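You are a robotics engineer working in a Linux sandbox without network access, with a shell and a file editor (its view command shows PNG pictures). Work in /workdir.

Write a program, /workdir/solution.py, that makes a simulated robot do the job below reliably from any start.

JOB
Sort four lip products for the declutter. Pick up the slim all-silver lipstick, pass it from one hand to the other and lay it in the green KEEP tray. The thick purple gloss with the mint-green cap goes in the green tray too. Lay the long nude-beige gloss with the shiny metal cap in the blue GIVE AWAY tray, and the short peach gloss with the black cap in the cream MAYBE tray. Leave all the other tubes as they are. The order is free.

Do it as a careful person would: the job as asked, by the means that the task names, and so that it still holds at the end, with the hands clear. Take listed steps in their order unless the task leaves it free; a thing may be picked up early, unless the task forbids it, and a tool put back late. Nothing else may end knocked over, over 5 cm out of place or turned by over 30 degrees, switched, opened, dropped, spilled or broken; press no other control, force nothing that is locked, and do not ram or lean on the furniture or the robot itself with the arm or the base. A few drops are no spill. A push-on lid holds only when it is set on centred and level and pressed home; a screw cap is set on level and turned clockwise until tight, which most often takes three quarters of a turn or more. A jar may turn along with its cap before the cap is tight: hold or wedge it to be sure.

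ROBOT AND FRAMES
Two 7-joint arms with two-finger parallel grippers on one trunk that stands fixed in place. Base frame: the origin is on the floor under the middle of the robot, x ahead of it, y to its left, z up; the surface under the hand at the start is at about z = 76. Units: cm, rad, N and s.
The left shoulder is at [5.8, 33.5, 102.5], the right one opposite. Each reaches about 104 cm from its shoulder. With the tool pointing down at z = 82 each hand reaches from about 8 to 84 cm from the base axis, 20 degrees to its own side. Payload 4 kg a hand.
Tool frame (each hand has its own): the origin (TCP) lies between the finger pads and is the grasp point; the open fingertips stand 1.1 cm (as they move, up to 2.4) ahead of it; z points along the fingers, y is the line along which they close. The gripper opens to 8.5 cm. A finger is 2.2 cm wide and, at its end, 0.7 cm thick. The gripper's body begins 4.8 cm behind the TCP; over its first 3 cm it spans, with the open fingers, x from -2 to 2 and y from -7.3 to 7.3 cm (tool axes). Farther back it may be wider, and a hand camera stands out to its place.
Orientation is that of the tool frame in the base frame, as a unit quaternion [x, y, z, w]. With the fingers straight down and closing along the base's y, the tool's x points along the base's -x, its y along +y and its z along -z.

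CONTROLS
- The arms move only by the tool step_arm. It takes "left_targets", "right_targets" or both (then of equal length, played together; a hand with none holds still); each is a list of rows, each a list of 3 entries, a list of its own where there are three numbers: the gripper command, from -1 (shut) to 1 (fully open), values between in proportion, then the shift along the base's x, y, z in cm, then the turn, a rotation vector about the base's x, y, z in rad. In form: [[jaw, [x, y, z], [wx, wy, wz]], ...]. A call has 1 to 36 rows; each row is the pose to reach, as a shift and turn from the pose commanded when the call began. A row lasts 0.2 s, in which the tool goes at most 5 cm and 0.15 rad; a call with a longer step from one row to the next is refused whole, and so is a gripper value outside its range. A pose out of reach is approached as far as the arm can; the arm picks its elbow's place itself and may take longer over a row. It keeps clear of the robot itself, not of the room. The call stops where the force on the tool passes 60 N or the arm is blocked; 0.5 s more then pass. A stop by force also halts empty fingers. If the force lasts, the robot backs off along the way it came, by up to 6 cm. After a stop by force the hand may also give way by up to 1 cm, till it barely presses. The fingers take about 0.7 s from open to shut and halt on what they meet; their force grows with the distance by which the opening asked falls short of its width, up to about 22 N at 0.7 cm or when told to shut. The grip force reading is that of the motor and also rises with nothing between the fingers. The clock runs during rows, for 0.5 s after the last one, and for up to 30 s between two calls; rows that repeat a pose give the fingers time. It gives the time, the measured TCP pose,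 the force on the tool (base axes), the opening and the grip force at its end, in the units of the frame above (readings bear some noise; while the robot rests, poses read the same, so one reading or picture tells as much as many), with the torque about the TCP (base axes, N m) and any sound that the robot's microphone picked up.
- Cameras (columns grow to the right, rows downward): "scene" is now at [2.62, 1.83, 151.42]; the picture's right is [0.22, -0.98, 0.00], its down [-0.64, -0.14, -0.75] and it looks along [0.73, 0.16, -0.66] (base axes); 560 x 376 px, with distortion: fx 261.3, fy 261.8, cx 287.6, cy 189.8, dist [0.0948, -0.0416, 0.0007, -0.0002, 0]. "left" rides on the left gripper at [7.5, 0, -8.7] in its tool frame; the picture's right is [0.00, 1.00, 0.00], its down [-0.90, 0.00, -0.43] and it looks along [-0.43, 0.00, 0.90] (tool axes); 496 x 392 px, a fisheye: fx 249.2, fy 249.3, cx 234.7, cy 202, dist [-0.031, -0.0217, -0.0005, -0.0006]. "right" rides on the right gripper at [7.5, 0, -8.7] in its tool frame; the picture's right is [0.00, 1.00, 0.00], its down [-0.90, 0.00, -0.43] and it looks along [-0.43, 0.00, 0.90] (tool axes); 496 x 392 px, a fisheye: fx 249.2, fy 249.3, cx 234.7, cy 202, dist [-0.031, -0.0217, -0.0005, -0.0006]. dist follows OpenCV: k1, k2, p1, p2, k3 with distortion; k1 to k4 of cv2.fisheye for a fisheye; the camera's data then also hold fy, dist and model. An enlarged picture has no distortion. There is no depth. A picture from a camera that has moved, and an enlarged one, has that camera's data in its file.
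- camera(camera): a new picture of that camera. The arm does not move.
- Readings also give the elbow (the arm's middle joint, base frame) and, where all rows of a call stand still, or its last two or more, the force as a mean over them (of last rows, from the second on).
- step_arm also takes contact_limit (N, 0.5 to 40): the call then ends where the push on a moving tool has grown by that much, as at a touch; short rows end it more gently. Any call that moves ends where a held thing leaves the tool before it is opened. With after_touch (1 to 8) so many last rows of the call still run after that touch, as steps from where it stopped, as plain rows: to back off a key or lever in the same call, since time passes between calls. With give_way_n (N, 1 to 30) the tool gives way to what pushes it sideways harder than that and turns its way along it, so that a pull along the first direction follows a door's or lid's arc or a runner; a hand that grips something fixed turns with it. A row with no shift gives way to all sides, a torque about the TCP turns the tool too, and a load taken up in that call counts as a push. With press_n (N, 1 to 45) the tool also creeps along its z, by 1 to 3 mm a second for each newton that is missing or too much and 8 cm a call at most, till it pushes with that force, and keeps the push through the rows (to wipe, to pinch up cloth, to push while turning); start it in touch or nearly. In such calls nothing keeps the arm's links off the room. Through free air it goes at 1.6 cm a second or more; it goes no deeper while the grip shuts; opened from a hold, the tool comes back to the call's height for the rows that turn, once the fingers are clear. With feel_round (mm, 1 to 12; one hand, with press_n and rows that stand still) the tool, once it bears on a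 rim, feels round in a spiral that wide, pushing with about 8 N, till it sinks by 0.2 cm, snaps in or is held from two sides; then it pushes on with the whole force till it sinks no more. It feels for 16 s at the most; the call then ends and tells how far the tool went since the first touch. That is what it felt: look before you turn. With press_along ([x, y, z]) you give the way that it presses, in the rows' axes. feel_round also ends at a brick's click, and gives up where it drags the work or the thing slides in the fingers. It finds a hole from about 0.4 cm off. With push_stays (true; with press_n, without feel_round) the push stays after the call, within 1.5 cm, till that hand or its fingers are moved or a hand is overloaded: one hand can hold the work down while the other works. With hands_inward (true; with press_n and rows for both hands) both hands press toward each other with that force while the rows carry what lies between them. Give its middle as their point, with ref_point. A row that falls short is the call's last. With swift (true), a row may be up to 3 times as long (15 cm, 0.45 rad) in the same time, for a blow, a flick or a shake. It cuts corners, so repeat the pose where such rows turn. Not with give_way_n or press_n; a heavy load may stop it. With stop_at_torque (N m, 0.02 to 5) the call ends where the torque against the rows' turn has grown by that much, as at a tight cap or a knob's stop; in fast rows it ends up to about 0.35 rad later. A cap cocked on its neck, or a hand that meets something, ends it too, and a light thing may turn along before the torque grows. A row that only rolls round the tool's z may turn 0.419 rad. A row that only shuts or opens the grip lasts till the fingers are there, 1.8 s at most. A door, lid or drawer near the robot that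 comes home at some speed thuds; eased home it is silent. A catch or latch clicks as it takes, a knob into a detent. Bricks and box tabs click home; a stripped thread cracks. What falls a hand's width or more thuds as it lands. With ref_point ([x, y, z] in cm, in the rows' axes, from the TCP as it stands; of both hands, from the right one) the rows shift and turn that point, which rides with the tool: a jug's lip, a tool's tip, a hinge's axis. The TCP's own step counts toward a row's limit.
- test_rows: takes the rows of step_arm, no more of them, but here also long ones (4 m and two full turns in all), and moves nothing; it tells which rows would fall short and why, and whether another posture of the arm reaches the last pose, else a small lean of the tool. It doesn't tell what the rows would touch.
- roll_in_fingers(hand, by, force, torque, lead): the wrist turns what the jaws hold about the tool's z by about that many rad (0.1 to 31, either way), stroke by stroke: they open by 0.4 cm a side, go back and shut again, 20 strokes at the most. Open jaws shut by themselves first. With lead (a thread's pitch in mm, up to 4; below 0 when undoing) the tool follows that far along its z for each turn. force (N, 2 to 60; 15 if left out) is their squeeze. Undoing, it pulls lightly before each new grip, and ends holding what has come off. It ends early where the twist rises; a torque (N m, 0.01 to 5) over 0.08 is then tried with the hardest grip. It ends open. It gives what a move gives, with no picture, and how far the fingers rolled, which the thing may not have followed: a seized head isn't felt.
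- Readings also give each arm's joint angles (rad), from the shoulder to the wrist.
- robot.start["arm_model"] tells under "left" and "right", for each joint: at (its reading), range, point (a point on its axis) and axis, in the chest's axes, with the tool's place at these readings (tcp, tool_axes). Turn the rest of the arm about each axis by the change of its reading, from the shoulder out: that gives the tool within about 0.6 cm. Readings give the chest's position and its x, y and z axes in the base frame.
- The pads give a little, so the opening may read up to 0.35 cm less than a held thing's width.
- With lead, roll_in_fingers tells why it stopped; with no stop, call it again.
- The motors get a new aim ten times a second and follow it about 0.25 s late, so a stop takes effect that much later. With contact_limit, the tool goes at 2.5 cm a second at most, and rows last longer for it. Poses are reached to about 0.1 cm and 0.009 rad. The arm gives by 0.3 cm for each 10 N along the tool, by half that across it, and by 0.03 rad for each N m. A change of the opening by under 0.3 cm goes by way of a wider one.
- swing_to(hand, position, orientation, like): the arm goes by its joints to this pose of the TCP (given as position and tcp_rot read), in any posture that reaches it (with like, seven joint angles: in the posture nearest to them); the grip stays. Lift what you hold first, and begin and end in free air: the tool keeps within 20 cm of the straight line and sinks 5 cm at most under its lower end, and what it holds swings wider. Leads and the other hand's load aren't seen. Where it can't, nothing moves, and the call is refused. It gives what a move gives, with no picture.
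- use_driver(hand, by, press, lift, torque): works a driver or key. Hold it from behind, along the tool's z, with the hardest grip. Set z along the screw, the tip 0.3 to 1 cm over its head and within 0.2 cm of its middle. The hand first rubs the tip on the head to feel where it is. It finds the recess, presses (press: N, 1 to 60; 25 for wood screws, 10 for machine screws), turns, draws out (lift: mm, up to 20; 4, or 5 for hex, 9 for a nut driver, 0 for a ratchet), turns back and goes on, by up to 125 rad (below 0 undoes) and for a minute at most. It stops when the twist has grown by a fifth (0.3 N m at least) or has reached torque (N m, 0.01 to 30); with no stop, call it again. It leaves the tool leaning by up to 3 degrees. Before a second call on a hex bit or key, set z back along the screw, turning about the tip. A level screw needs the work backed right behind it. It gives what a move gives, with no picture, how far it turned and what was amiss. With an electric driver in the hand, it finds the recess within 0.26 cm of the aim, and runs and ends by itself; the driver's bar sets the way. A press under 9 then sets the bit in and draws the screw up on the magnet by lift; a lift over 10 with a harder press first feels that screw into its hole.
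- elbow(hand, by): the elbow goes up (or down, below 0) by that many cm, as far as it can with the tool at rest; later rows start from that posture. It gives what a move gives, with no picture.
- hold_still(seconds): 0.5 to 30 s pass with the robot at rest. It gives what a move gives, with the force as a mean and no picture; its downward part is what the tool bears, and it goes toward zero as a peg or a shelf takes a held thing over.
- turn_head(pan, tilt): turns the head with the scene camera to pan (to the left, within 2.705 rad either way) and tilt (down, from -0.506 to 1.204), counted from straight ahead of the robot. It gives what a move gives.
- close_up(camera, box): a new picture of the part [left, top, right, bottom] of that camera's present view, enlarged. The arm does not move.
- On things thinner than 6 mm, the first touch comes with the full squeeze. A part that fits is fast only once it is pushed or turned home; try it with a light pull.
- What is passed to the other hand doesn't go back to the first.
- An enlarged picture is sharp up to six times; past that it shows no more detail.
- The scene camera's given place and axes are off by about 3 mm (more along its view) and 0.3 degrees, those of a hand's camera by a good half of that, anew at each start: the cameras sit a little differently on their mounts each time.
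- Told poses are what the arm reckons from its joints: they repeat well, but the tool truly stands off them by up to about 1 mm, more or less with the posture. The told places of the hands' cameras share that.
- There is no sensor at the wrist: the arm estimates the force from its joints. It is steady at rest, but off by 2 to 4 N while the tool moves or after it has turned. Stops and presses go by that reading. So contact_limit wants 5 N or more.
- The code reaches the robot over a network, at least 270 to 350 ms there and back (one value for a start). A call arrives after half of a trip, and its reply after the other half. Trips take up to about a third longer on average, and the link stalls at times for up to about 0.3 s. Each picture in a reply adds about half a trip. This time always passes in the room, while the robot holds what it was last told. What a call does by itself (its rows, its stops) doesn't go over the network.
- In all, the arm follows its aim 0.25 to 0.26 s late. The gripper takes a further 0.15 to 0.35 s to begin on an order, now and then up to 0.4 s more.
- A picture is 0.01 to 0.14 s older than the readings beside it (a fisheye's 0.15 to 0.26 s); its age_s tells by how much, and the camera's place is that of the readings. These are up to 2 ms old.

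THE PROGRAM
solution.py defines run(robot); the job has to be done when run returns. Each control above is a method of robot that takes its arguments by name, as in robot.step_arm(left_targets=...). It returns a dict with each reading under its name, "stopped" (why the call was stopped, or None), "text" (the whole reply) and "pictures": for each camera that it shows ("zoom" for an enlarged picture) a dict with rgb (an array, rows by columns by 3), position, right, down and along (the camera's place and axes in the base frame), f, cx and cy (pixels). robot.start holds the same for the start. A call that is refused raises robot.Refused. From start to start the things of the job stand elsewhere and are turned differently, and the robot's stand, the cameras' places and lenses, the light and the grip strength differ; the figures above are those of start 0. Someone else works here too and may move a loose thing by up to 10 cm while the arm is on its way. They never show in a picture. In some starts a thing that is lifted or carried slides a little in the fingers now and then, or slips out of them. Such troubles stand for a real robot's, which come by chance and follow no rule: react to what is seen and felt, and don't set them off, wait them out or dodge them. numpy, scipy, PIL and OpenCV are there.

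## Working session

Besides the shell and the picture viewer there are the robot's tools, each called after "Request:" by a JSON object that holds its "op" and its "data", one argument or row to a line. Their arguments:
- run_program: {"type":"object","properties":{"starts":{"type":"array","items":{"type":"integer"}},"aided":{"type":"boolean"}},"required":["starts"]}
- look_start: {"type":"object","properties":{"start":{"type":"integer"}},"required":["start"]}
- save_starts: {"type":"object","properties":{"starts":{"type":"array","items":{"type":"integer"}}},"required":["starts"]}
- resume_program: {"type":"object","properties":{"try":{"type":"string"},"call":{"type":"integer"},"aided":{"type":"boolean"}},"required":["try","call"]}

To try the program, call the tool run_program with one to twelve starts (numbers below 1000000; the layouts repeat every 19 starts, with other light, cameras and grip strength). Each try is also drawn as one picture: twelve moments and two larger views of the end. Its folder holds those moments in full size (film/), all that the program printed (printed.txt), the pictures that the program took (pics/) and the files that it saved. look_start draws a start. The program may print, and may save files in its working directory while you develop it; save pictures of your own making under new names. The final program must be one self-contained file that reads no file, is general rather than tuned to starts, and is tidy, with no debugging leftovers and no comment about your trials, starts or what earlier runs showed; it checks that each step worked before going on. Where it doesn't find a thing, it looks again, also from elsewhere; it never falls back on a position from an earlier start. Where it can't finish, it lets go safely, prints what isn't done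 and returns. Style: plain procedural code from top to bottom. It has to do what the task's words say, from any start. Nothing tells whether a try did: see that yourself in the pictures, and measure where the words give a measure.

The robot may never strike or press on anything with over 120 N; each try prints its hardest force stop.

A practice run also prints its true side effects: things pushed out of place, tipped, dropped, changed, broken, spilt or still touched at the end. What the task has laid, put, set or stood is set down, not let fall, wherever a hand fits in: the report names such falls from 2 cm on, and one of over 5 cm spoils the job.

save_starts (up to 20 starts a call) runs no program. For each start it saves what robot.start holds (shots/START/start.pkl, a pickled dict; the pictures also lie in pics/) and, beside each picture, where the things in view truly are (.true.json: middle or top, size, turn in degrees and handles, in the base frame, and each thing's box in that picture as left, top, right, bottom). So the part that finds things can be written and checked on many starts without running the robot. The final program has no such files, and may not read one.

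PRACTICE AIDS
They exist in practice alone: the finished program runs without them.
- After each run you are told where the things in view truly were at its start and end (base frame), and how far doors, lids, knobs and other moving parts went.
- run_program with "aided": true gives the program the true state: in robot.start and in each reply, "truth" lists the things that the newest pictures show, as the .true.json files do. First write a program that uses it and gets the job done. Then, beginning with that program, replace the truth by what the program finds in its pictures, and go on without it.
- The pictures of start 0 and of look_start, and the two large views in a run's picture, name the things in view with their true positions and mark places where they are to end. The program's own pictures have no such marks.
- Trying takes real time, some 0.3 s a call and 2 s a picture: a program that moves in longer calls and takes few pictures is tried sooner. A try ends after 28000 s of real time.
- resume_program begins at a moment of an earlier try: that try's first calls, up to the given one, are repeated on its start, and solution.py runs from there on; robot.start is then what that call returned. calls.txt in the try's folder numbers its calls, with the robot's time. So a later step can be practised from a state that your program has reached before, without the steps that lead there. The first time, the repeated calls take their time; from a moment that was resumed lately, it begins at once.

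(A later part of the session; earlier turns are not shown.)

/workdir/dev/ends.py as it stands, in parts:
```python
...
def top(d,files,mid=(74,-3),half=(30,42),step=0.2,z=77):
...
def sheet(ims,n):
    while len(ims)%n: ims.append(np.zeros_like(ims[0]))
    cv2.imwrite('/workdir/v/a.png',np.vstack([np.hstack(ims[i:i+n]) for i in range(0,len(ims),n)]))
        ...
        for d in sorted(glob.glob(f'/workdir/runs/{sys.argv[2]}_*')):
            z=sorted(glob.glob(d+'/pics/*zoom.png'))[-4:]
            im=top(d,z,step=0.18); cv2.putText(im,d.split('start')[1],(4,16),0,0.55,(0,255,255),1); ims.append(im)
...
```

View /workdir/v/a.png

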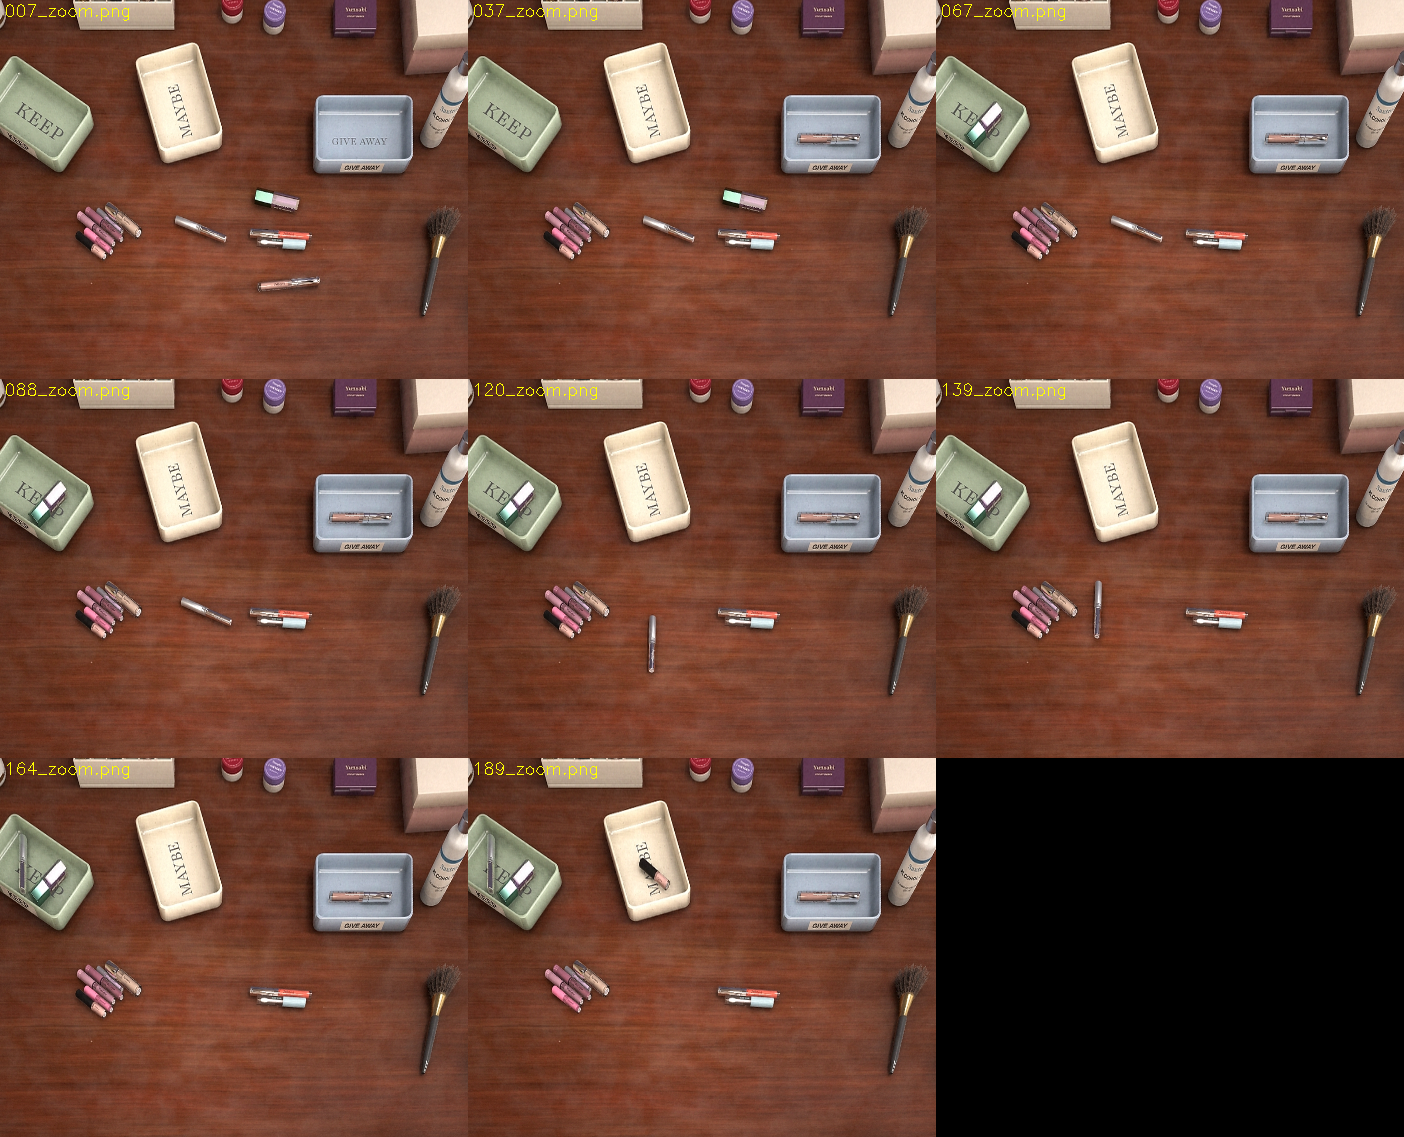

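Request:
{"op": "run_program", "data": {
  "starts": [380010,380011,380012,380013,380014,380015,380016,380017,380018]
}}

```text
start 380010: the program ran to its end; ended at 311 s after 131 calls; force stops 0; side effects: none; picture: runs/031_start380010/film.png
truly, at the start (base frame, cm): slim cherry lipstick middle [67.0, -4.6, 76.6], turned -22.0 degrees; keep tray top [95.0, 20.7, 76.4], turned 94.0 degrees; orchid shimmer lip gloss middle [72.5, -17.1, 77.1], turned -14.0 degrees; nude lip gloss middle [57.9, -16.5, 76.7], turned -174.0 degrees; give away tray top [79.8, -30.6, 76.4], turned 176.0 degrees; peach mini lip gloss middle [64.0, 16.3, 76.7], turned -39.0 degrees; maybe tray top [84.3, 0.6, 76.4], turned 2.0 degrees; nude lip gloss wand middle [58.1, -18.4, 76.7], turned -174.0 degrees; pink mini lip gloss middle [65.1, 15.3, 76.6], turned -39.0 degrees; peach mini lip gloss wand middle [65.0, 17.5, 76.7], turned -39.0 degrees; dusty rose lip gloss middle [66.9, 15.3, 76.7], turned -40.0 degrees; clear lip gloss wand middle [65.3, -17.1, 76.7], turned 176.0 degrees; pink mini lip gloss wand middle [65.9, 16.3, 76.6], turned -39.0 degrees; plum lip gloss middle [67.7, 13.8, 76.7], turned -40.0 degrees; clear lip gloss middle [65.4, -15.2, 76.7], turned 176.0 degrees; coral lip gloss middle [66.7, -18.2, 76.7], turned -4.0 degrees
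truly, at the end (base frame, cm): slim cherry lipstick middle [93.3, 18.5, 77.0], turned 60.0 degrees; keep tray top [95.0, 20.7, 76.4], turned 94.0 degrees; orchid shimmer lip gloss middle [95.9, 23.2, 77.5], turned 102.0 degrees; nude lip gloss middle [81.4, -30.5, 77.1], turned 90.0 degrees; give away tray top [79.8, -30.6, 76.4], turned 176.0 degrees; peach mini lip gloss middle [81.5, -1.2, 77.1], turned -48.0 degrees; maybe tray top [84.3, 0.6, 76.4], turned 2.0 degrees; glass of water middle [55.0, -55.0, 80.6], turned -90.0 degrees; makeup brush middle [61.0, -44.0, 77.6], turned -10.0 degrees; swatch tile middle [63.0, 45.5, 76.3], turned -87.0 degrees; clear lip gloss wand middle [65.3, -17.1, 76.7], turned 176.0 degrees; coral lip gloss middle [66.7, -18.2, 76.7], turned -4.0 degrees; digital scale tare button middle [62.0, -71.4, 77.9], slid to -0.0 (shut 0.0, open 0.2); pink mini lip gloss wand middle [65.9, 16.3, 76.6], turned -39.0 degrees; pink mini lip gloss middle [65.1, 15.3, 76.6], turned -39.0 degrees; cotton pad middle [65.3, 68.6, 76.3], its own corners [[62.1, 74.0, 76.3], [60.4, 65.8, 76.3], [68.5, 63.2, 76.3], [70.2, 71.6, 76.3]], 100% lying open
truly, parts that move: digital scale tare button slides from 0 (shut) to 2 (open) mm: -0 at the start, -0 to -0 on the way, -0 at the end; spray button slides from 0 (shut) to 6 (open) mm: -0 at the start, -0 to -0 on the way, -0 at the end

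start 380011: the program ran to its end; ended at 346 s after 145 calls; force stops 0; side effects: none; picture: runs/031_start380011/film.png
truly, at the start (base frame, cm): slim cherry lipstick middle [67.0, -4.6, 76.6], turned -22.0 degrees; keep tray top [86.9, 17.5, 76.4], turned 118.0 degrees; orchid shimmer lip gloss middle [72.5, -17.1, 77.1], turned -14.0 degrees; nude lip gloss middle [57.9, -16.5, 76.7], turned -174.0 degrees; give away tray top [86.2, -28.5, 76.4], turned 101.0 degrees; peach mini lip gloss middle [64.0, 16.3, 76.7], turned -39.0 degrees; maybe tray top [93.8, -2.2, 76.4], turned 6.0 degrees; nude lip gloss wand middle [58.1, -18.4, 76.7], turned -174.0 degrees; clear lip gloss wand middle [65.3, -17.1, 76.7], turned 176.0 degrees; coral lip gloss middle [66.7, -18.2, 76.7], turned -4.0 degrees; clear lip gloss middle [65.4, -15.2, 76.7], turned 176.0 degrees; coral lip gloss wand middle [66.9, -16.4, 76.7], turned -4.0 degrees; pink mini lip gloss middle [65.1, 15.3, 76.6], turned -39.0 degrees; makeup brush middle [61.0, -44.0, 77.6], turned -10.0 degrees; peach mini lip gloss wand middle [65.0, 17.5, 76.7], turned -39.0 degrees; pink mini lip gloss wand middle [65.9, 16.3, 76.6], turned -39.0 degrees
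truly, at the end (base frame, cm): slim cherry lipstick middle [88.2, 20.5, 77.0], turned 84.0 degrees; keep tray top [86.9, 17.5, 76.4], turned 118.0 degrees; orchid shimmer lip gloss middle [87.0, 14.9, 77.5], turned -59.0 degrees; nude lip gloss middle [87.2, -29.4, 77.1], turned 53.0 degrees; give away tray top [86.2, -28.5, 76.4], turned 101.0 degrees; peach mini lip gloss middle [89.7, -4.0, 77.1], turned -72.0 degrees; maybe tray top [93.8, -2.2, 76.4], turned 6.0 degrees; glass of water middle [55.0, -55.0, 80.6], turned -90.0 degrees; makeup brush middle [61.0, -44.0, 77.6], turned -10.0 degrees; swatch tile middle [63.0, 45.5, 76.3], turned -87.0 degrees; clear lip gloss wand middle [65.3, -17.1, 76.7], turned 176.0 degrees; coral lip gloss middle [66.7, -18.2, 76.7], turned -4.0 degrees; digital scale tare button middle [62.0, -71.4, 77.9], slid to -0.0 (shut 0.0, open 0.2); pink mini lip gloss wand middle [65.9, 16.3, 76.6], turned -39.0 degrees; pink mini lip gloss middle [65.1, 15.3, 76.6], turned -39.0 degrees; cotton pad middle [65.3, 68.6, 76.3], its own corners [[62.1, 74.0, 76.3], [60.4, 65.8, 76.3], [68.5, 63.2, 76.3], [70.2, 71.6, 76.3]], 100% lying open
truly, parts that move: spray button slides from 0 (shut) to 6 (open) mm: -0 at the start, -0 to -0 on the way, -0 at the end; digital scale tare button slides from 0 (shut) to 2 (open) mm: -0 at the start, -0 to -0 on the way, -0 at the end; pocket mirror lid turns from 0 (shut) to 125 (open) degrees: -0 at the start, -0 to -0 on the way, -0 at the end

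start 380012: the program ran to its end; ended at 278 s after 110 calls; force stops 0; side effects: none; picture: runs/031_start380012/film.png
truly, at the start (base frame, cm): slim cherry lipstick middle [62.0, -4.6, 76.6], turned -22.0 degrees; keep tray top [78.0, 26.3, 76.4], turned 94.0 degrees; orchid shimmer lip gloss middle [67.5, -17.1, 77.1], turned -14.0 degrees; nude lip gloss middle [52.9, -16.5, 76.7], turned -174.0 degrees; give away tray top [84.0, -20.8, 76.4], turned -86.0 degrees; peach mini lip gloss middle [59.0, 16.3, 76.7], turned -39.0 degrees; maybe tray top [81.8, -0.4, 76.4], turned 180.0 degrees; nude lip gloss wand middle [53.1, -18.4, 76.7], turned -174.0 degrees; pink mini lip gloss middle [60.1, 15.4, 76.6], turned -39.0 degrees; clear lip gloss wand middle [60.3, -17.1, 76.7], turned 176.0 degrees; clear lip gloss middle [60.4, -15.2, 76.7], turned 176.0 degrees; peach mini lip gloss wand middle [60.0, 17.5, 76.7], turned -39.0 degrees; dusty rose lip gloss middle [61.9, 15.3, 76.7], turned -40.0 degrees; pink mini lip gloss wand middle [60.9, 16.3, 76.6], turned -39.0 degrees; coral lip gloss middle [61.7, -18.2, 76.7], turned -4.0 degrees; plum lip gloss middle [62.7, 13.9, 76.7], turned -40.0 degrees
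truly, at the end (base frame, cm): slim cherry lipstick middle [76.0, 28.4, 77.0], turned 132.0 degrees; keep tray top [78.0, 26.3, 76.4], turned 93.0 degrees; orchid shimmer lip gloss middle [77.0, 23.1, 77.5], turned -55.0 degrees; nude lip gloss middle [84.8, -19.6, 77.1], turned 144.0 degrees; give away tray top [84.0, -20.8, 76.4], turned -86.0 degrees; peach mini lip gloss middle [78.7, -2.0, 77.1], turned -48.0 degrees; maybe tray top [81.8, -0.4, 76.4], turned 180.0 degrees; glass of water middle [50.0, -55.0, 80.6], turned -90.0 degrees; makeup brush middle [56.0, -44.0, 77.6], turned -10.0 degrees; swatch tile middle [58.0, 45.5, 76.3], turned -87.0 degrees; clear lip gloss wand middle [60.3, -17.1, 76.7], turned 176.0 degrees; coral lip gloss middle [61.7, -18.2, 76.7], turned -4.0 degrees; pink mini lip gloss wand middle [60.9, 16.3, 76.6], turned -39.0 degrees; spray button middle [80.0, -44.0, 89.2], slid to -0.0 (shut 0.0, open 0.6); digital scale tare button middle [57.0, -71.4, 77.9], slid to -0.0 (shut 0.0, open 0.2); pink mini lip gloss middle [60.1, 15.4, 76.6], turned -39.0 degrees
truly, parts that move: spray button slides from 0 (shut) to 6 (open) mm: -0 at the start, -0 to -0 on the way, -0 at the end; pocket mirror lid turns from 0 (shut) to 125 (open) degrees: -0 at the start, -0 to -0 on the way, -0 at the end; digital scale tare button slides from 0 (shut) to 2 (open) mm: -0 at the start, -0 to -0 on the way, -0 at the end; lip palette lid turns from 0 (shut) to 125 (open) degrees: -0 at the start, -0 to -0 on the way, -0 at the end

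start 380013: the program ran to its end; ended at 548 s after 220 calls; force stops 0; side effects: none; picture: runs/031_start380013/film.png
truly, at the start (base frame, cm): slim cherry lipstick middle [67.0, -9.6, 76.6], turned -22.0 degrees; keep tray top [92.4, 19.5, 76.4], turned 73.0 degrees; orchid shimmer lip gloss middle [72.5, -22.1, 77.1], turned -14.0 degrees; nude lip gloss middle [57.9, -21.5, 76.7], turned -174.0 degrees; give away tray top [83.0, -24.7, 76.4], turned 87.0 degrees; peach mini lip gloss middle [64.0, 11.3, 76.7], turned -39.0 degrees; maybe tray top [92.7, -3.5, 76.4], turned -159.0 degrees; nude lip gloss wand middle [58.1, -23.4, 76.7], turned -174.0 degrees; clear lip gloss wand middle [65.3, -22.1, 76.7], turned 176.0 degrees; clear lip gloss middle [65.4, -20.2, 76.7], turned 176.0 degrees; coral lip gloss middle [66.7, -23.2, 76.7], turned -4.0 degrees; coral lip gloss wand middle [66.9, -21.4, 76.7], turned -4.0 degrees; peach mini lip gloss wand middle [65.0, 12.5, 76.7], turned -39.0 degrees; pink mini lip gloss middle [65.1, 10.3, 76.6], turned -39.0 degrees; pink mini lip gloss wand middle [65.9, 11.3, 76.6], turned -39.0 degrees; orchid shimmer lip gloss wand middle [72.9, -20.7, 77.1], turned -14.0 degrees
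truly, at the end (base frame, cm): slim cherry lipstick middle [91.4, 22.4, 77.0], turned 108.0 degrees; keep tray top [92.4, 19.5, 76.4], turned 73.0 degrees; orchid shimmer lip gloss middle [93.2, 16.9, 77.5], turned 72.0 degrees; nude lip gloss middle [83.6, -23.4, 77.1], turned 144.0 degrees; give away tray top [83.0, -24.7, 76.4], turned 87.0 degrees; peach mini lip gloss middle [89.2, -4.6, 77.1], turned -72.0 degrees; maybe tray top [92.7, -3.5, 76.4], turned -159.0 degrees; glass of water middle [55.0, -60.0, 80.6], turned -90.0 degrees; swatch tile middle [63.0, 40.5, 76.3], turned -87.0 degrees; makeup brush middle [61.0, -49.0, 77.6], turned -10.0 degrees; clear lip gloss wand middle [65.3, -22.1, 76.7], turned 176.0 degrees; coral lip gloss middle [66.7, -23.2, 76.7], turned -4.0 degrees; cotton pad middle [65.3, 63.6, 76.3], its own corners [[62.1, 69.0, 76.3], [60.4, 60.8, 76.3], [68.5, 58.2, 76.3], [70.2, 66.6, 76.3]], 100% lying open; clear lip gloss middle [65.4, -20.2, 76.7], turned 176.0 degrees; coral lip gloss wand middle [66.9, -21.4, 76.7], turned -4.0 degrees; dispenser dish middle [76.5, 61.5, 85.1], slid to -0.0 (shut 0.0, open 0.8)
truly, parts that move: spray button slides from 0 (shut) to 6 (open) mm: -0 at the start, -0 to -0 on the way, -0 at the end; dispenser dish slides from 0 (shut) to 8 (open) mm: -0 at the start, -0 to -0 on the way, -0 at the end; lip palette lid turns from 0 (shut) to 125 (open) degrees: -0 at the start, -0 to -0 on the way, -0 at the end
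A step failed: the right hand has not got the silver lipstick.
A step failed: the right hand has not got the peach gloss.

start 380014: the program ran to its end; ended at 377 s after 153 calls; force stops 0; side effects: none; picture: runs/031_start380014/film.png
truly, at the start (base frame, cm): slim cherry lipstick middle [62.0, -4.6, 76.6], turned -22.0 degrees; keep tray top [85.7, 21.6, 76.4], turned 166.0 degrees; orchid shimmer lip gloss middle [67.5, -17.1, 77.1], turned -14.0 degrees; nude lip gloss middle [52.9, -16.5, 76.7], turned -174.0 degrees; give away tray top [81.7, -21.6, 76.4], turned 148.0 degrees; peach mini lip gloss middle [59.0, 16.3, 76.7], turned -39.0 degrees; maybe tray top [86.2, 0.0, 76.4], turned -91.0 degrees; nude lip gloss wand middle [53.1, -18.4, 76.7], turned -174.0 degrees; clear lip gloss wand middle [60.3, -17.1, 76.7], turned 176.0 degrees; coral lip gloss middle [61.7, -18.2, 76.7], turned -4.0 degrees; clear lip gloss middle [60.4, -15.2, 76.7], turned 176.0 degrees; peach mini lip gloss wand middle [60.0, 17.5, 76.7], turned -39.0 degrees; pink mini lip gloss middle [60.1, 15.3, 76.6], turned -39.0 degrees; pink mini lip gloss wand middle [60.9, 16.3, 76.6], turned -39.0 degrees; coral lip gloss wand middle [61.9, -16.4, 76.7], turned -4.0 degrees; dusty rose lip gloss middle [61.9, 15.3, 76.7], turned -40.0 degrees
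truly, at the end (base frame, cm): slim cherry lipstick middle [86.0, 19.6, 77.0], turned 108.0 degrees; keep tray top [85.7, 21.6, 76.4], turned 166.0 degrees; orchid shimmer lip gloss middle [84.7, 23.5, 77.5], turned 108.0 degrees; nude lip gloss middle [83.3, -21.3, 77.1], turned 78.0 degrees; give away tray top [81.7, -21.6, 76.4], turned 148.0 degrees; peach mini lip gloss middle [85.4, 0.4, 77.1], turned -11.0 degrees; maybe tray top [86.2, 0.0, 76.4], turned -91.0 degrees; glass of water middle [50.0, -55.0, 80.6], turned -90.0 degrees; makeup brush middle [56.0, -44.0, 77.6], turned -10.0 degrees; swatch tile middle [58.0, 45.5, 76.3], turned -87.0 degrees; clear lip gloss wand middle [60.3, -17.1, 76.7], turned 176.0 degrees; coral lip gloss middle [61.7, -18.2, 76.7], turned -4.0 degrees; pink mini lip gloss wand middle [60.9, 16.3, 76.6], turned -39.0 degrees; digital scale tare button middle [57.0, -71.4, 77.9], slid to -0.0 (shut 0.0, open 0.2); pink mini lip gloss middle [60.1, 15.3, 76.6], turned -39.0 degrees; cotton pad middle [60.3, 68.6, 76.3], its own corners [[57.1, 74.0, 76.3], [55.4, 65.8, 76.3], [63.5, 63.2, 76.3], [65.2, 71.6, 76.3]], 100% lying open
truly, parts that move: spray button slides from 0 (shut) to 6 (open) mm: -0 at the start, -0 to -0 on the way, -0 at the end; pocket mirror lid turns from 0 (shut) to 125 (open) degrees: -0 at the start, -0 to -0 on the way, -0 at the end; digital scale tare button slides from 0 (shut) to 2 (open) mm: -0 at the start, -0 to -0 on the way, -0 at the end; lip palette lid turns from 0 (shut) to 125 (open) degrees: -0 at the start, -0 to -0 on the way, -0 at the end
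A step failed: the right hand has not got the nude gloss.

start 380015: the program ran to its end; ended at 327 s after 135 calls; force stops 0; side effects: none; picture: runs/031_start380015/film.png
truly, at the start (base frame, cm): slim cherry lipstick middle [62.0, -4.6, 76.6], turned -22.0 degrees; keep tray top [87.1, 22.9, 76.4], turned -163.0 degrees; orchid shimmer lip gloss middle [67.5, -17.1, 77.1], turned -14.0 degrees; nude lip gloss middle [52.9, -16.5, 76.7], turned -174.0 degrees; give away tray top [73.1, -31.7, 76.4], turned -93.0 degrees; peach mini lip gloss middle [59.0, 16.3, 76.7], turned -39.0 degrees; maybe tray top [83.2, 0.4, 76.4], turned -153.0 degrees; nude lip gloss wand middle [53.1, -18.4, 76.7], turned -174.0 degrees; peach mini lip gloss wand middle [60.0, 17.5, 76.7], turned -39.0 degrees; pink mini lip gloss middle [60.1, 15.3, 76.6], turned -39.0 degrees; pink mini lip gloss wand middle [60.9, 16.3, 76.6], turned -39.0 degrees; dusty rose lip gloss middle [61.9, 15.3, 76.7], turned -40.0 degrees; plum lip gloss middle [62.7, 13.9, 76.7], turned -40.0 degrees; dusty rose lip gloss wand middle [63.0, 16.6, 76.7], turned -40.0 degrees; clear lip gloss wand middle [60.3, -17.1, 76.7], turned 176.0 degrees; plum lip gloss wand middle [63.8, 15.1, 76.7], turned -40.0 degrees
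truly, at the end (base frame, cm): slim cherry lipstick middle [92.3, 22.4, 77.0], turned -120.0 degrees; keep tray top [87.1, 22.9, 76.4], turned -163.0 degrees; orchid shimmer lip gloss middle [85.4, 21.5, 77.5], turned 60.0 degrees; nude lip gloss middle [73.4, -30.2, 77.1], turned 156.0 degrees; give away tray top [73.1, -31.7, 76.4], turned -93.0 degrees; peach mini lip gloss middle [81.2, -1.9, 77.1], turned -29.0 degrees; maybe tray top [83.2, 0.4, 76.4], turned -153.0 degrees; glass of water middle [50.0, -55.0, 80.6], turned -90.0 degrees; makeup brush middle [56.0, -44.0, 77.6], turned -10.0 degrees; swatch tile middle [58.0, 45.5, 76.3], turned -87.0 degrees; clear lip gloss wand middle [60.3, -17.1, 76.7], turned 176.0 degrees; nude lip gloss wand middle [72.7, -32.0, 77.1], turned 156.0 degrees; coral lip gloss middle [61.7, -18.2, 76.7], turned -4.0 degrees; pink mini lip gloss wand middle [60.9, 16.3, 76.6], turned -39.0 degrees; digital scale tare button middle [57.0, -71.4, 77.9], slid to -0.0 (shut 0.0, open 0.2); pink mini lip gloss middle [60.1, 15.3, 76.6], turned -39.0 degrees
truly, parts that move: spray button slides from 0 (shut) to 6 (open) mm: -0 at the start, -0 to -0 on the way, -0 at the end; lip palette lid turns from 0 (shut) to 125 (open) degrees: -0 at the start, -0 to -0 on the way, -0 at the end; digital scale tare button slides from 0 (shut) to 2 (open) mm: -0 at the start, -0 to -0 on the way, -0 at the end

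start 380016: the program ran to its end; ended at 296 s after 114 calls; force stops 0; side effects: none; picture: runs/031_start380016/film.png
truly, at the start (base frame, cm): slim cherry lipstick middle [62.0, -4.6, 76.6], turned -22.0 degrees; keep tray top [78.7, 26.4, 76.4], turned -13.0 degrees; orchid shimmer lip gloss middle [67.5, -17.1, 77.1], turned -14.0 degrees; nude lip gloss middle [52.9, -16.5, 76.7], turned -174.0 degrees; give away tray top [81.8, -23.3, 76.4], turned -147.0 degrees; peach mini lip gloss middle [59.0, 16.3, 76.7], turned -39.0 degrees; maybe tray top [79.2, -0.2, 76.4], turned -16.0 degrees; peach mini lip gloss wand middle [60.0, 17.5, 76.7], turned -39.0 degrees; pink mini lip gloss middle [60.1, 15.3, 76.6], turned -39.0 degrees; pink mini lip gloss wand middle [60.9, 16.3, 76.6], turned -39.0 degrees; dusty rose lip gloss middle [61.9, 15.3, 76.7], turned -40.0 degrees; plum lip gloss middle [62.7, 13.9, 76.7], turned -40.0 degrees; dusty rose lip gloss wand middle [63.0, 16.6, 76.7], turned -40.0 degrees; plum lip gloss wand middle [63.8, 15.1, 76.7], turned -40.0 degrees; slim lilac lip gloss middle [64.1, 13.6, 76.5], turned -41.0 degrees; pearl lip oil middle [63.6, 10.8, 76.9], turned -40.0 degrees
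truly, at the end (base frame, cm): slim cherry lipstick middle [83.6, 27.5, 77.0], turned 126.0 degrees; keep tray top [78.7, 26.4, 76.4], turned -13.0 degrees; orchid shimmer lip gloss middle [75.0, 26.2, 77.5], turned -48.0 degrees; nude lip gloss middle [83.2, -22.5, 77.1], turned 114.0 degrees; give away tray top [81.8, -23.3, 76.4], turned -147.0 degrees; peach mini lip gloss middle [75.0, -0.2, 77.1], turned -60.0 degrees; maybe tray top [79.2, -0.2, 76.4], turned -16.0 degrees; glass of water middle [50.0, -55.0, 80.6], turned -90.0 degrees; makeup brush middle [56.0, -44.0, 77.6], turned -10.0 degrees; swatch tile middle [58.0, 45.5, 76.3], turned -87.0 degrees; clear lip gloss wand middle [60.3, -17.1, 76.7], turned 176.0 degrees; coral lip gloss middle [61.7, -18.2, 76.7], turned -4.0 degrees; pink mini lip gloss wand middle [60.9, 16.3, 76.6], turned -39.0 degrees; spray button middle [80.0, -44.0, 89.2], slid to -0.0 (shut 0.0, open 0.6); digital scale tare button middle [57.0, -71.4, 77.9], slid to -0.0 (shut 0.0, open 0.2); pink mini lip gloss middle [60.1, 15.3, 76.6], turned -39.0 degrees
truly, parts that move: spray button slides from 0 (shut) to 6 (open) mm: -0 at the start, -0 to -0 on the way, -0 at the end; pocket mirror lid turns from 0 (shut) to 125 (open) degrees: -0 at the start, -0 to -0 on the way, -0 at the end; digital scale tare button slides from 0 (shut) to 2 (open) mm: -0 at the start, -0 to -0 on the way, -0 at the end; lip palette lid turns from 0 (shut) to 125 (open) degrees: -0 at the start, -0 to -0 on the way, -0 at the end

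start 380017: the program ran to its end; ended at 342 s after 136 calls; force stops 0; side effects: none; picture: runs/031_start380017/film.png
truly, at the start (base frame, cm): slim cherry lipstick middle [62.0, -4.6, 76.6], turned -22.0 degrees; keep tray top [84.7, 26.3, 76.4], turned -174.0 degrees; orchid shimmer lip gloss middle [67.5, -17.1, 77.1], turned -14.0 degrees; nude lip gloss middle [52.9, -16.5, 76.7], turned -174.0 degrees; give away tray top [84.5, -25.9, 76.4], turned 77.0 degrees; peach mini lip gloss middle [59.0, 16.3, 76.7], turned -39.0 degrees; maybe tray top [84.9, -4.8, 76.4], turned 168.0 degrees; peach mini lip gloss wand middle [60.0, 17.5, 76.7], turned -39.0 degrees; pink mini lip gloss middle [60.1, 15.3, 76.6], turned -39.0 degrees; pink mini lip gloss wand middle [60.9, 16.3, 76.6], turned -39.0 degrees; dusty rose lip gloss middle [61.9, 15.3, 76.7], turned -40.0 degrees; dusty rose lip gloss wand middle [63.0, 16.6, 76.7], turned -40.0 degrees; plum lip gloss middle [62.7, 13.9, 76.7], turned -40.0 degrees; nude lip gloss wand middle [53.1, -18.4, 76.7], turned -174.0 degrees; plum lip gloss wand middle [63.8, 15.1, 76.7], turned -40.0 degrees; slim lilac lip gloss middle [64.1, 13.6, 76.5], turned -41.0 degrees
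truly, at the end (base frame, cm): slim cherry lipstick middle [85.9, 28.3, 77.0], turned -131.0 degrees; keep tray top [84.7, 26.3, 76.4], turned -174.0 degrees; orchid shimmer lip gloss middle [83.2, 24.8, 77.5], turned 60.0 degrees; nude lip gloss middle [85.9, -24.7, 77.1], turned 132.0 degrees; give away tray top [84.5, -25.9, 76.4], turned 77.0 degrees; peach mini lip gloss middle [81.9, -6.0, 77.1], turned -53.0 degrees; maybe tray top [84.9, -4.8, 76.4], turned 168.0 degrees; glass of water middle [50.0, -55.0, 80.6], turned -90.0 degrees; makeup brush middle [56.0, -44.0, 77.6], turned -10.0 degrees; swatch tile middle [58.0, 45.5, 76.3], turned -87.0 degrees; clear lip gloss wand middle [60.3, -17.1, 76.7], turned 176.0 degrees; coral lip gloss middle [61.7, -18.2, 76.7], turned -4.0 degrees; pink mini lip gloss wand middle [60.9, 16.3, 76.6], turned -39.0 degrees; spray button middle [80.0, -44.0, 89.2], slid to -0.0 (shut 0.0, open 0.6); digital scale tare button middle [57.0, -71.4, 77.9], slid to -0.0 (shut 0.0, open 0.2); pink mini lip gloss middle [60.1, 15.3, 76.6], turned -39.0 degrees
truly, parts that move: spray button slides from 0 (shut) to 6 (open) mm: -0 at the start, -0 to -0 on the way, -0 at the end; pocket mirror lid turns from 0 (shut) to 125 (open) degrees: -0 at the start, -0 to -0 on the way, -0 at the end; digital scale tare button slides from 0 (shut) to 2 (open) mm: -0 at the start, -0 to -0 on the way, -0 at the end; lip palette lid turns from 0 (shut) to 125 (open) degrees: -0 at the start, -0 to -0 on the way, -0 at the end

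start 380018: the program ran to its end; ended at 317 s after 130 calls; force stops 0; side effects: none; picture: runs/031_start380018/film.png
truly, at the start (base frame, cm): slim cherry lipstick middle [62.0, -9.6, 76.6], turned -22.0 degrees; keep tray top [81.6, 20.7, 76.4], turned -129.0 degrees; orchid shimmer lip gloss middle [67.5, -22.1, 77.1], turned -14.0 degrees; nude lip gloss middle [52.9, -21.5, 76.7], turned -174.0 degrees; give away tray top [84.3, -28.8, 76.4], turned 60.0 degrees; peach mini lip gloss middle [59.0, 11.3, 76.7], turned -39.0 degrees; maybe tray top [78.0, -5.9, 76.4], turned -173.0 degrees; peach mini lip gloss wand middle [60.0, 12.5, 76.7], turned -39.0 degrees; pink mini lip gloss middle [60.1, 10.3, 76.6], turned -39.0 degrees; pink mini lip gloss wand middle [60.9, 11.3, 76.6], turned -39.0 degrees; dusty rose lip gloss middle [61.9, 10.3, 76.7], turned -40.0 degrees; nude lip gloss wand middle [53.1, -23.4, 76.7], turned -174.0 degrees; plum lip gloss middle [62.7, 8.9, 76.7], turned -40.0 degrees; dusty rose lip gloss wand middle [63.0, 11.6, 76.7], turned -40.0 degrees; plum lip gloss wand middle [63.8, 10.1, 76.7], turned -40.0 degrees; slim lilac lip gloss middle [64.1, 8.6, 76.5], turned -41.0 degrees
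truly, at the end (base frame, cm): slim cherry lipstick middle [80.7, 22.7, 77.0], turned -84.0 degrees; keep tray top [81.6, 20.7, 76.4], turned -129.0 degrees; orchid shimmer lip gloss middle [79.8, 17.1, 77.3], turned 114.0 degrees; nude lip gloss middle [85.4, -28.8, 77.1], turned 119.0 degrees; give away tray top [84.3, -28.8, 76.4], turned 60.0 degrees; peach mini lip gloss middle [75.0, -7.8, 77.1], turned -36.0 degrees; maybe tray top [78.0, -5.9, 76.4], turned -173.0 degrees; swatch tile middle [58.0, 40.5, 76.3], turned -87.0 degrees; glass of water middle [50.0, -60.0, 80.6], turned -90.0 degrees; makeup brush middle [56.0, -49.0, 77.6], turned -10.0 degrees; clear lip gloss wand middle [60.3, -22.1, 76.7], turned 176.0 degrees; coral lip gloss middle [61.7, -23.2, 76.7], turned -4.0 degrees; cotton pad middle [60.3, 63.6, 76.3], its own corners [[57.1, 69.0, 76.3], [55.4, 60.8, 76.3], [63.5, 58.2, 76.3], [65.2, 66.6, 76.3]], 100% lying open; clear lip gloss middle [60.4, -20.2, 76.7], turned 176.0 degrees; dispenser dish middle [71.5, 61.5, 85.1], slid to -0.0 (shut 0.0, open 0.8); coral lip gloss wand middle [61.9, -21.4, 76.7], turned -4.0 degrees
truly, parts that move: dispenser dish slides from 0 (shut) to 8 (open) mm: -0 at the start, -0 to -0 on the way, -0 at the end; pocket mirror lid turns from 0 (shut) to 125 (open) degrees: -0 at the start, -0 to -0 on the way, -0 at the end; spray button slides from 0 (shut) to 6 (open) mm: -0 at the start, -0 to -0 on the way, -0 at the end; lip palette lid turns from 0 (shut) to 125 (open) degrees: -0 at the start, -0 to -0 on the way, -0 at the end
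A step failed: the right hand has not got the purple gloss.
```

```bash
cd /workdir/dev; python ends.py all 380013 12; cp ../v/a.png ../v/b.png; python ends.py end 031; cmp ../solution.py ../final_030.py && echo same
```

```text
same
```

View /workdir/v/a.png

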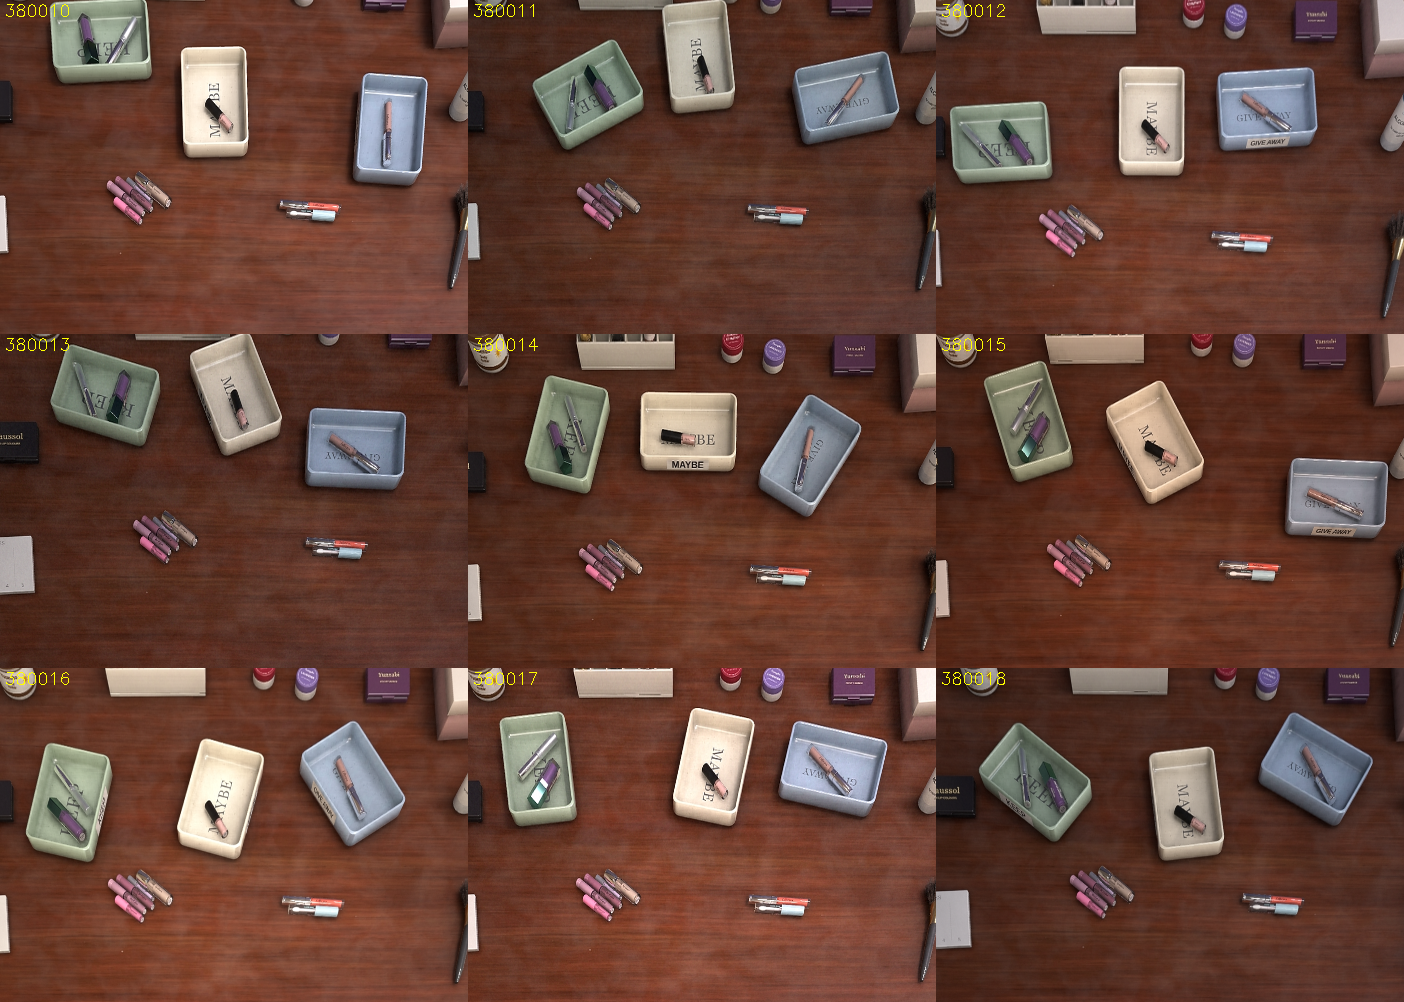

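View /workdir/v/b.png

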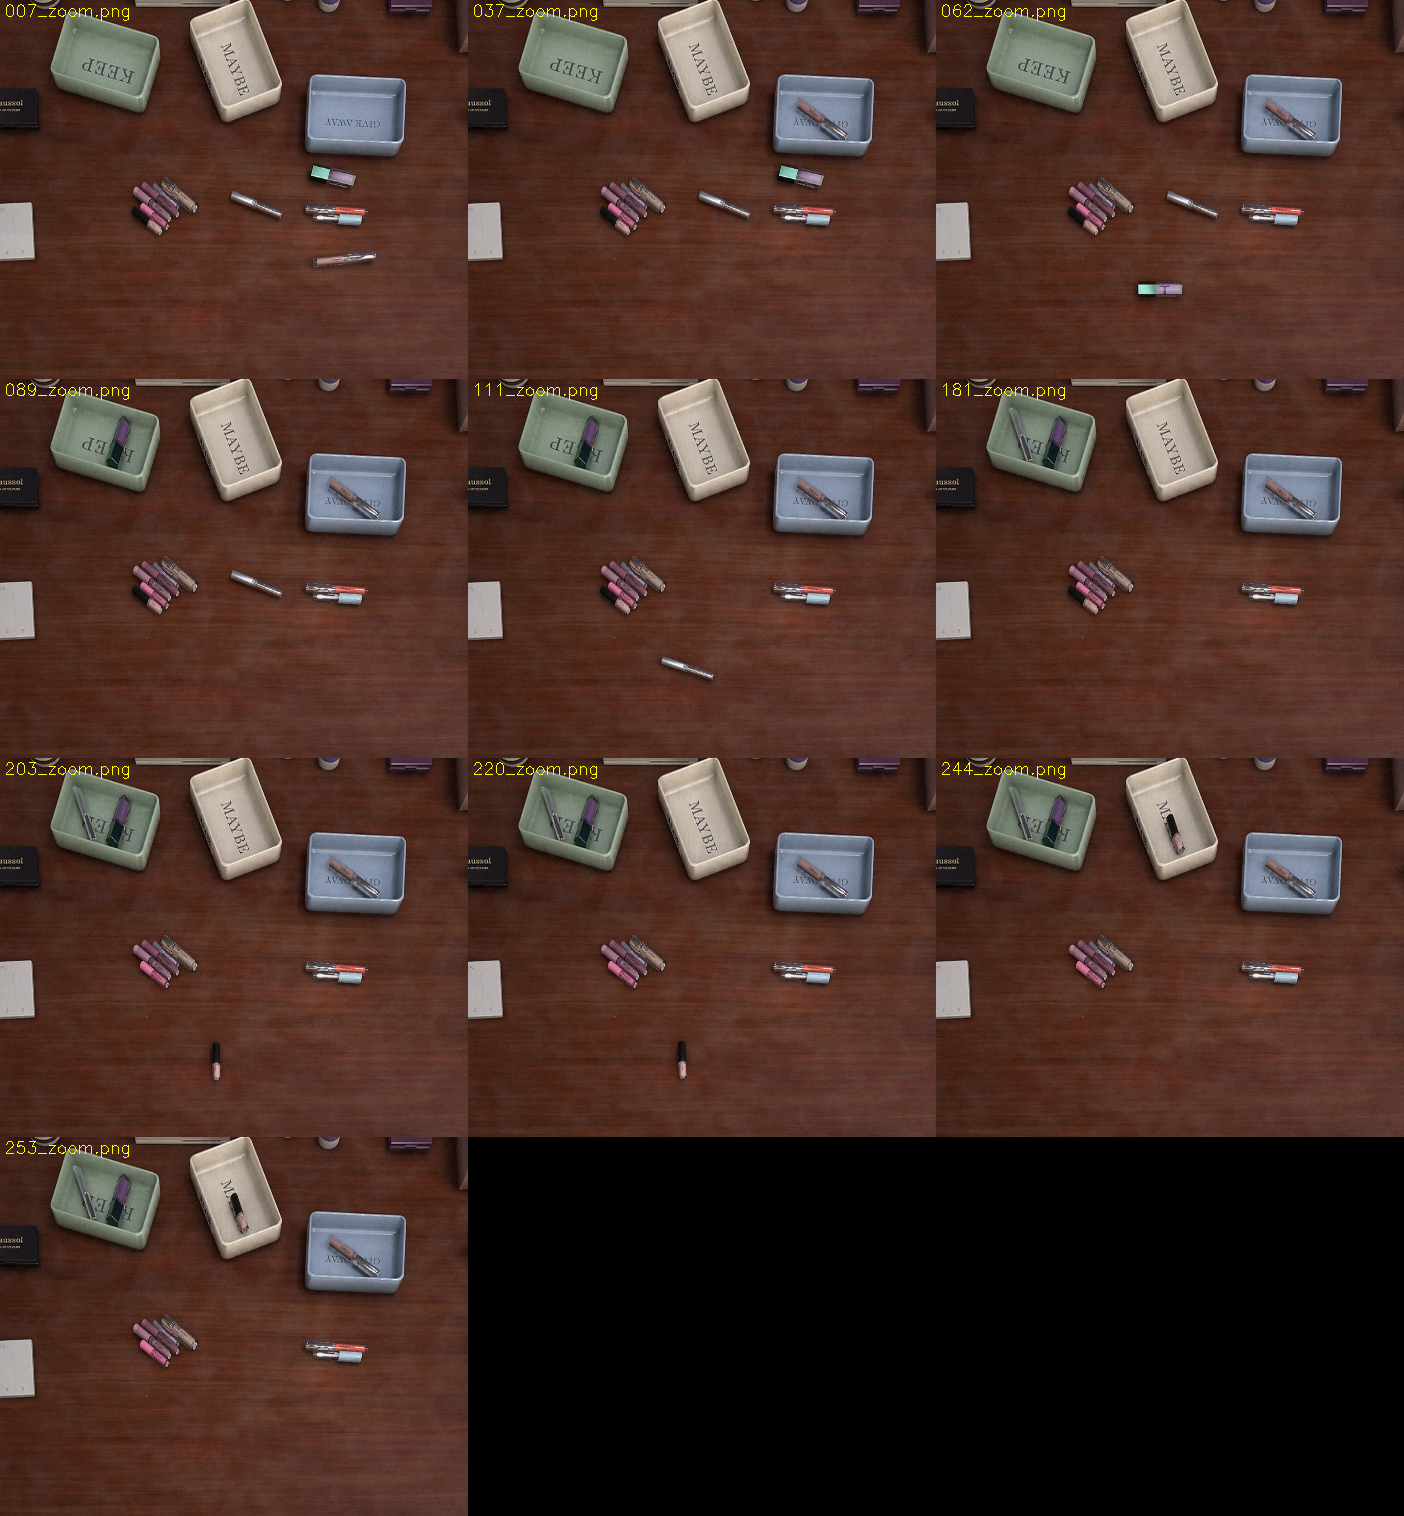

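```bash
cd /workdir/dev; python - <<'E'
import glob,cv2
from ends import *
ims=[]
for s,idx in (('380014',(0,1,2)),('380018',(1,2,3))):
    d=glob.glob(f'/workdir/runs/*start{s}')[-1]
    z=sorted(glob.glob(d+'/pics/*zoom.png'))
    for i in idx:
        im=top(d,z[4*i:4*i+4],mid=(70,-3),half=(34,42),step=0.2); cv2.putText(im,s+' '+z[4*i].split('/')[-1],(4,16),0,0.55,(0,255,255),1); ims.append(im)
sheet(ims,3)
E
cd /workdir; grep -c . runs/03[01]_*/printed.txt; cat runs/03[01]_*/printed.txt | sort | uniq -c
```

```text
runs/030_start380000/printed.txt:0
runs/030_start380001/printed.txt:0
runs/030_start380002/printed.txt:0
runs/030_start380003/printed.txt:0
runs/030_start380004/printed.txt:0
runs/030_start380005/printed.txt:0
runs/030_start380006/printed.txt:0
runs/030_start380007/printed.txt:3
runs/030_start380008/printed.txt:0
runs/030_start380009/printed.txt:0
runs/031_start380010/printed.txt:0
runs/031_start380011/printed.txt:0
runs/031_start380012/printed.txt:0
runs/031_start380013/printed.txt:2
runs/031_start380014/printed.txt:1
runs/031_start380015/printed.txt:0
runs/031_start380016/printed.txt:0
runs/031_start380017/printed.txt:0
runs/031_start380018/printed.txt:1
      2 A step failed: the left hand has not got the silver lipstick.
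      1 A step failed: the right hand has not got the nude gloss.
      1 A step failed: the right hand has not got the peach gloss.
      1 A step failed: the right hand has not got the purple gloss.
      2 A step failed: the right hand has not got the silver lipstick.
```

View /workdir/v/a.png

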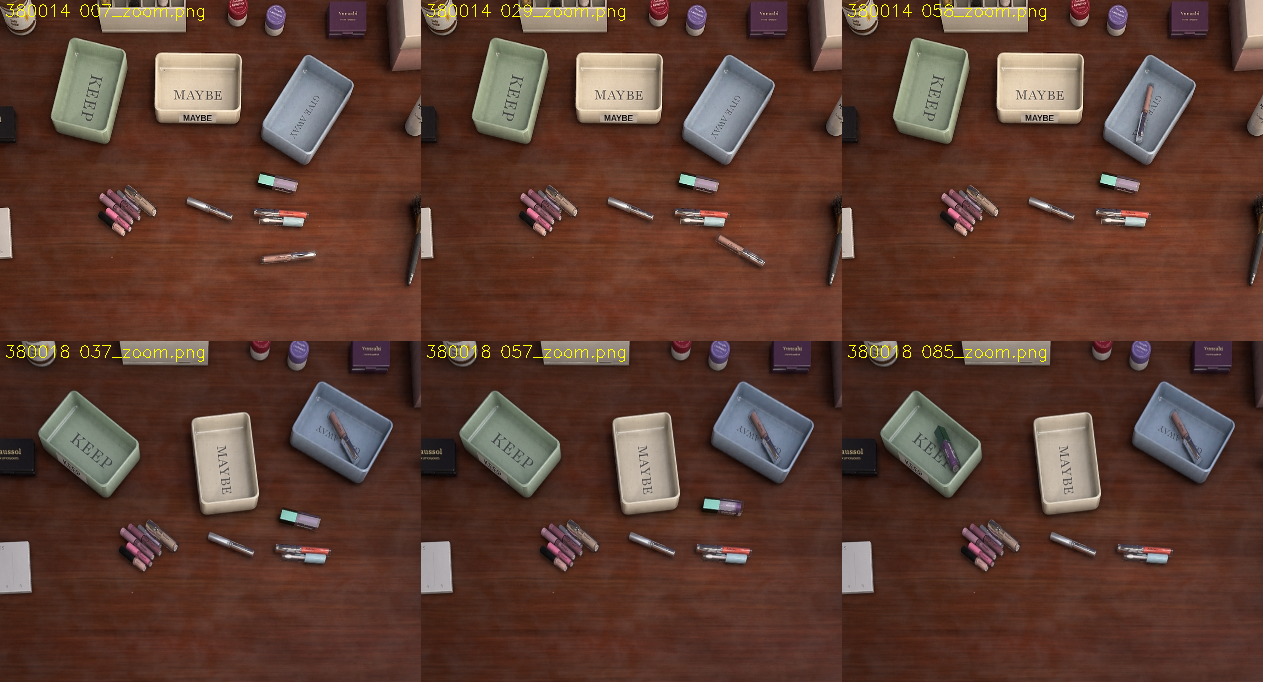

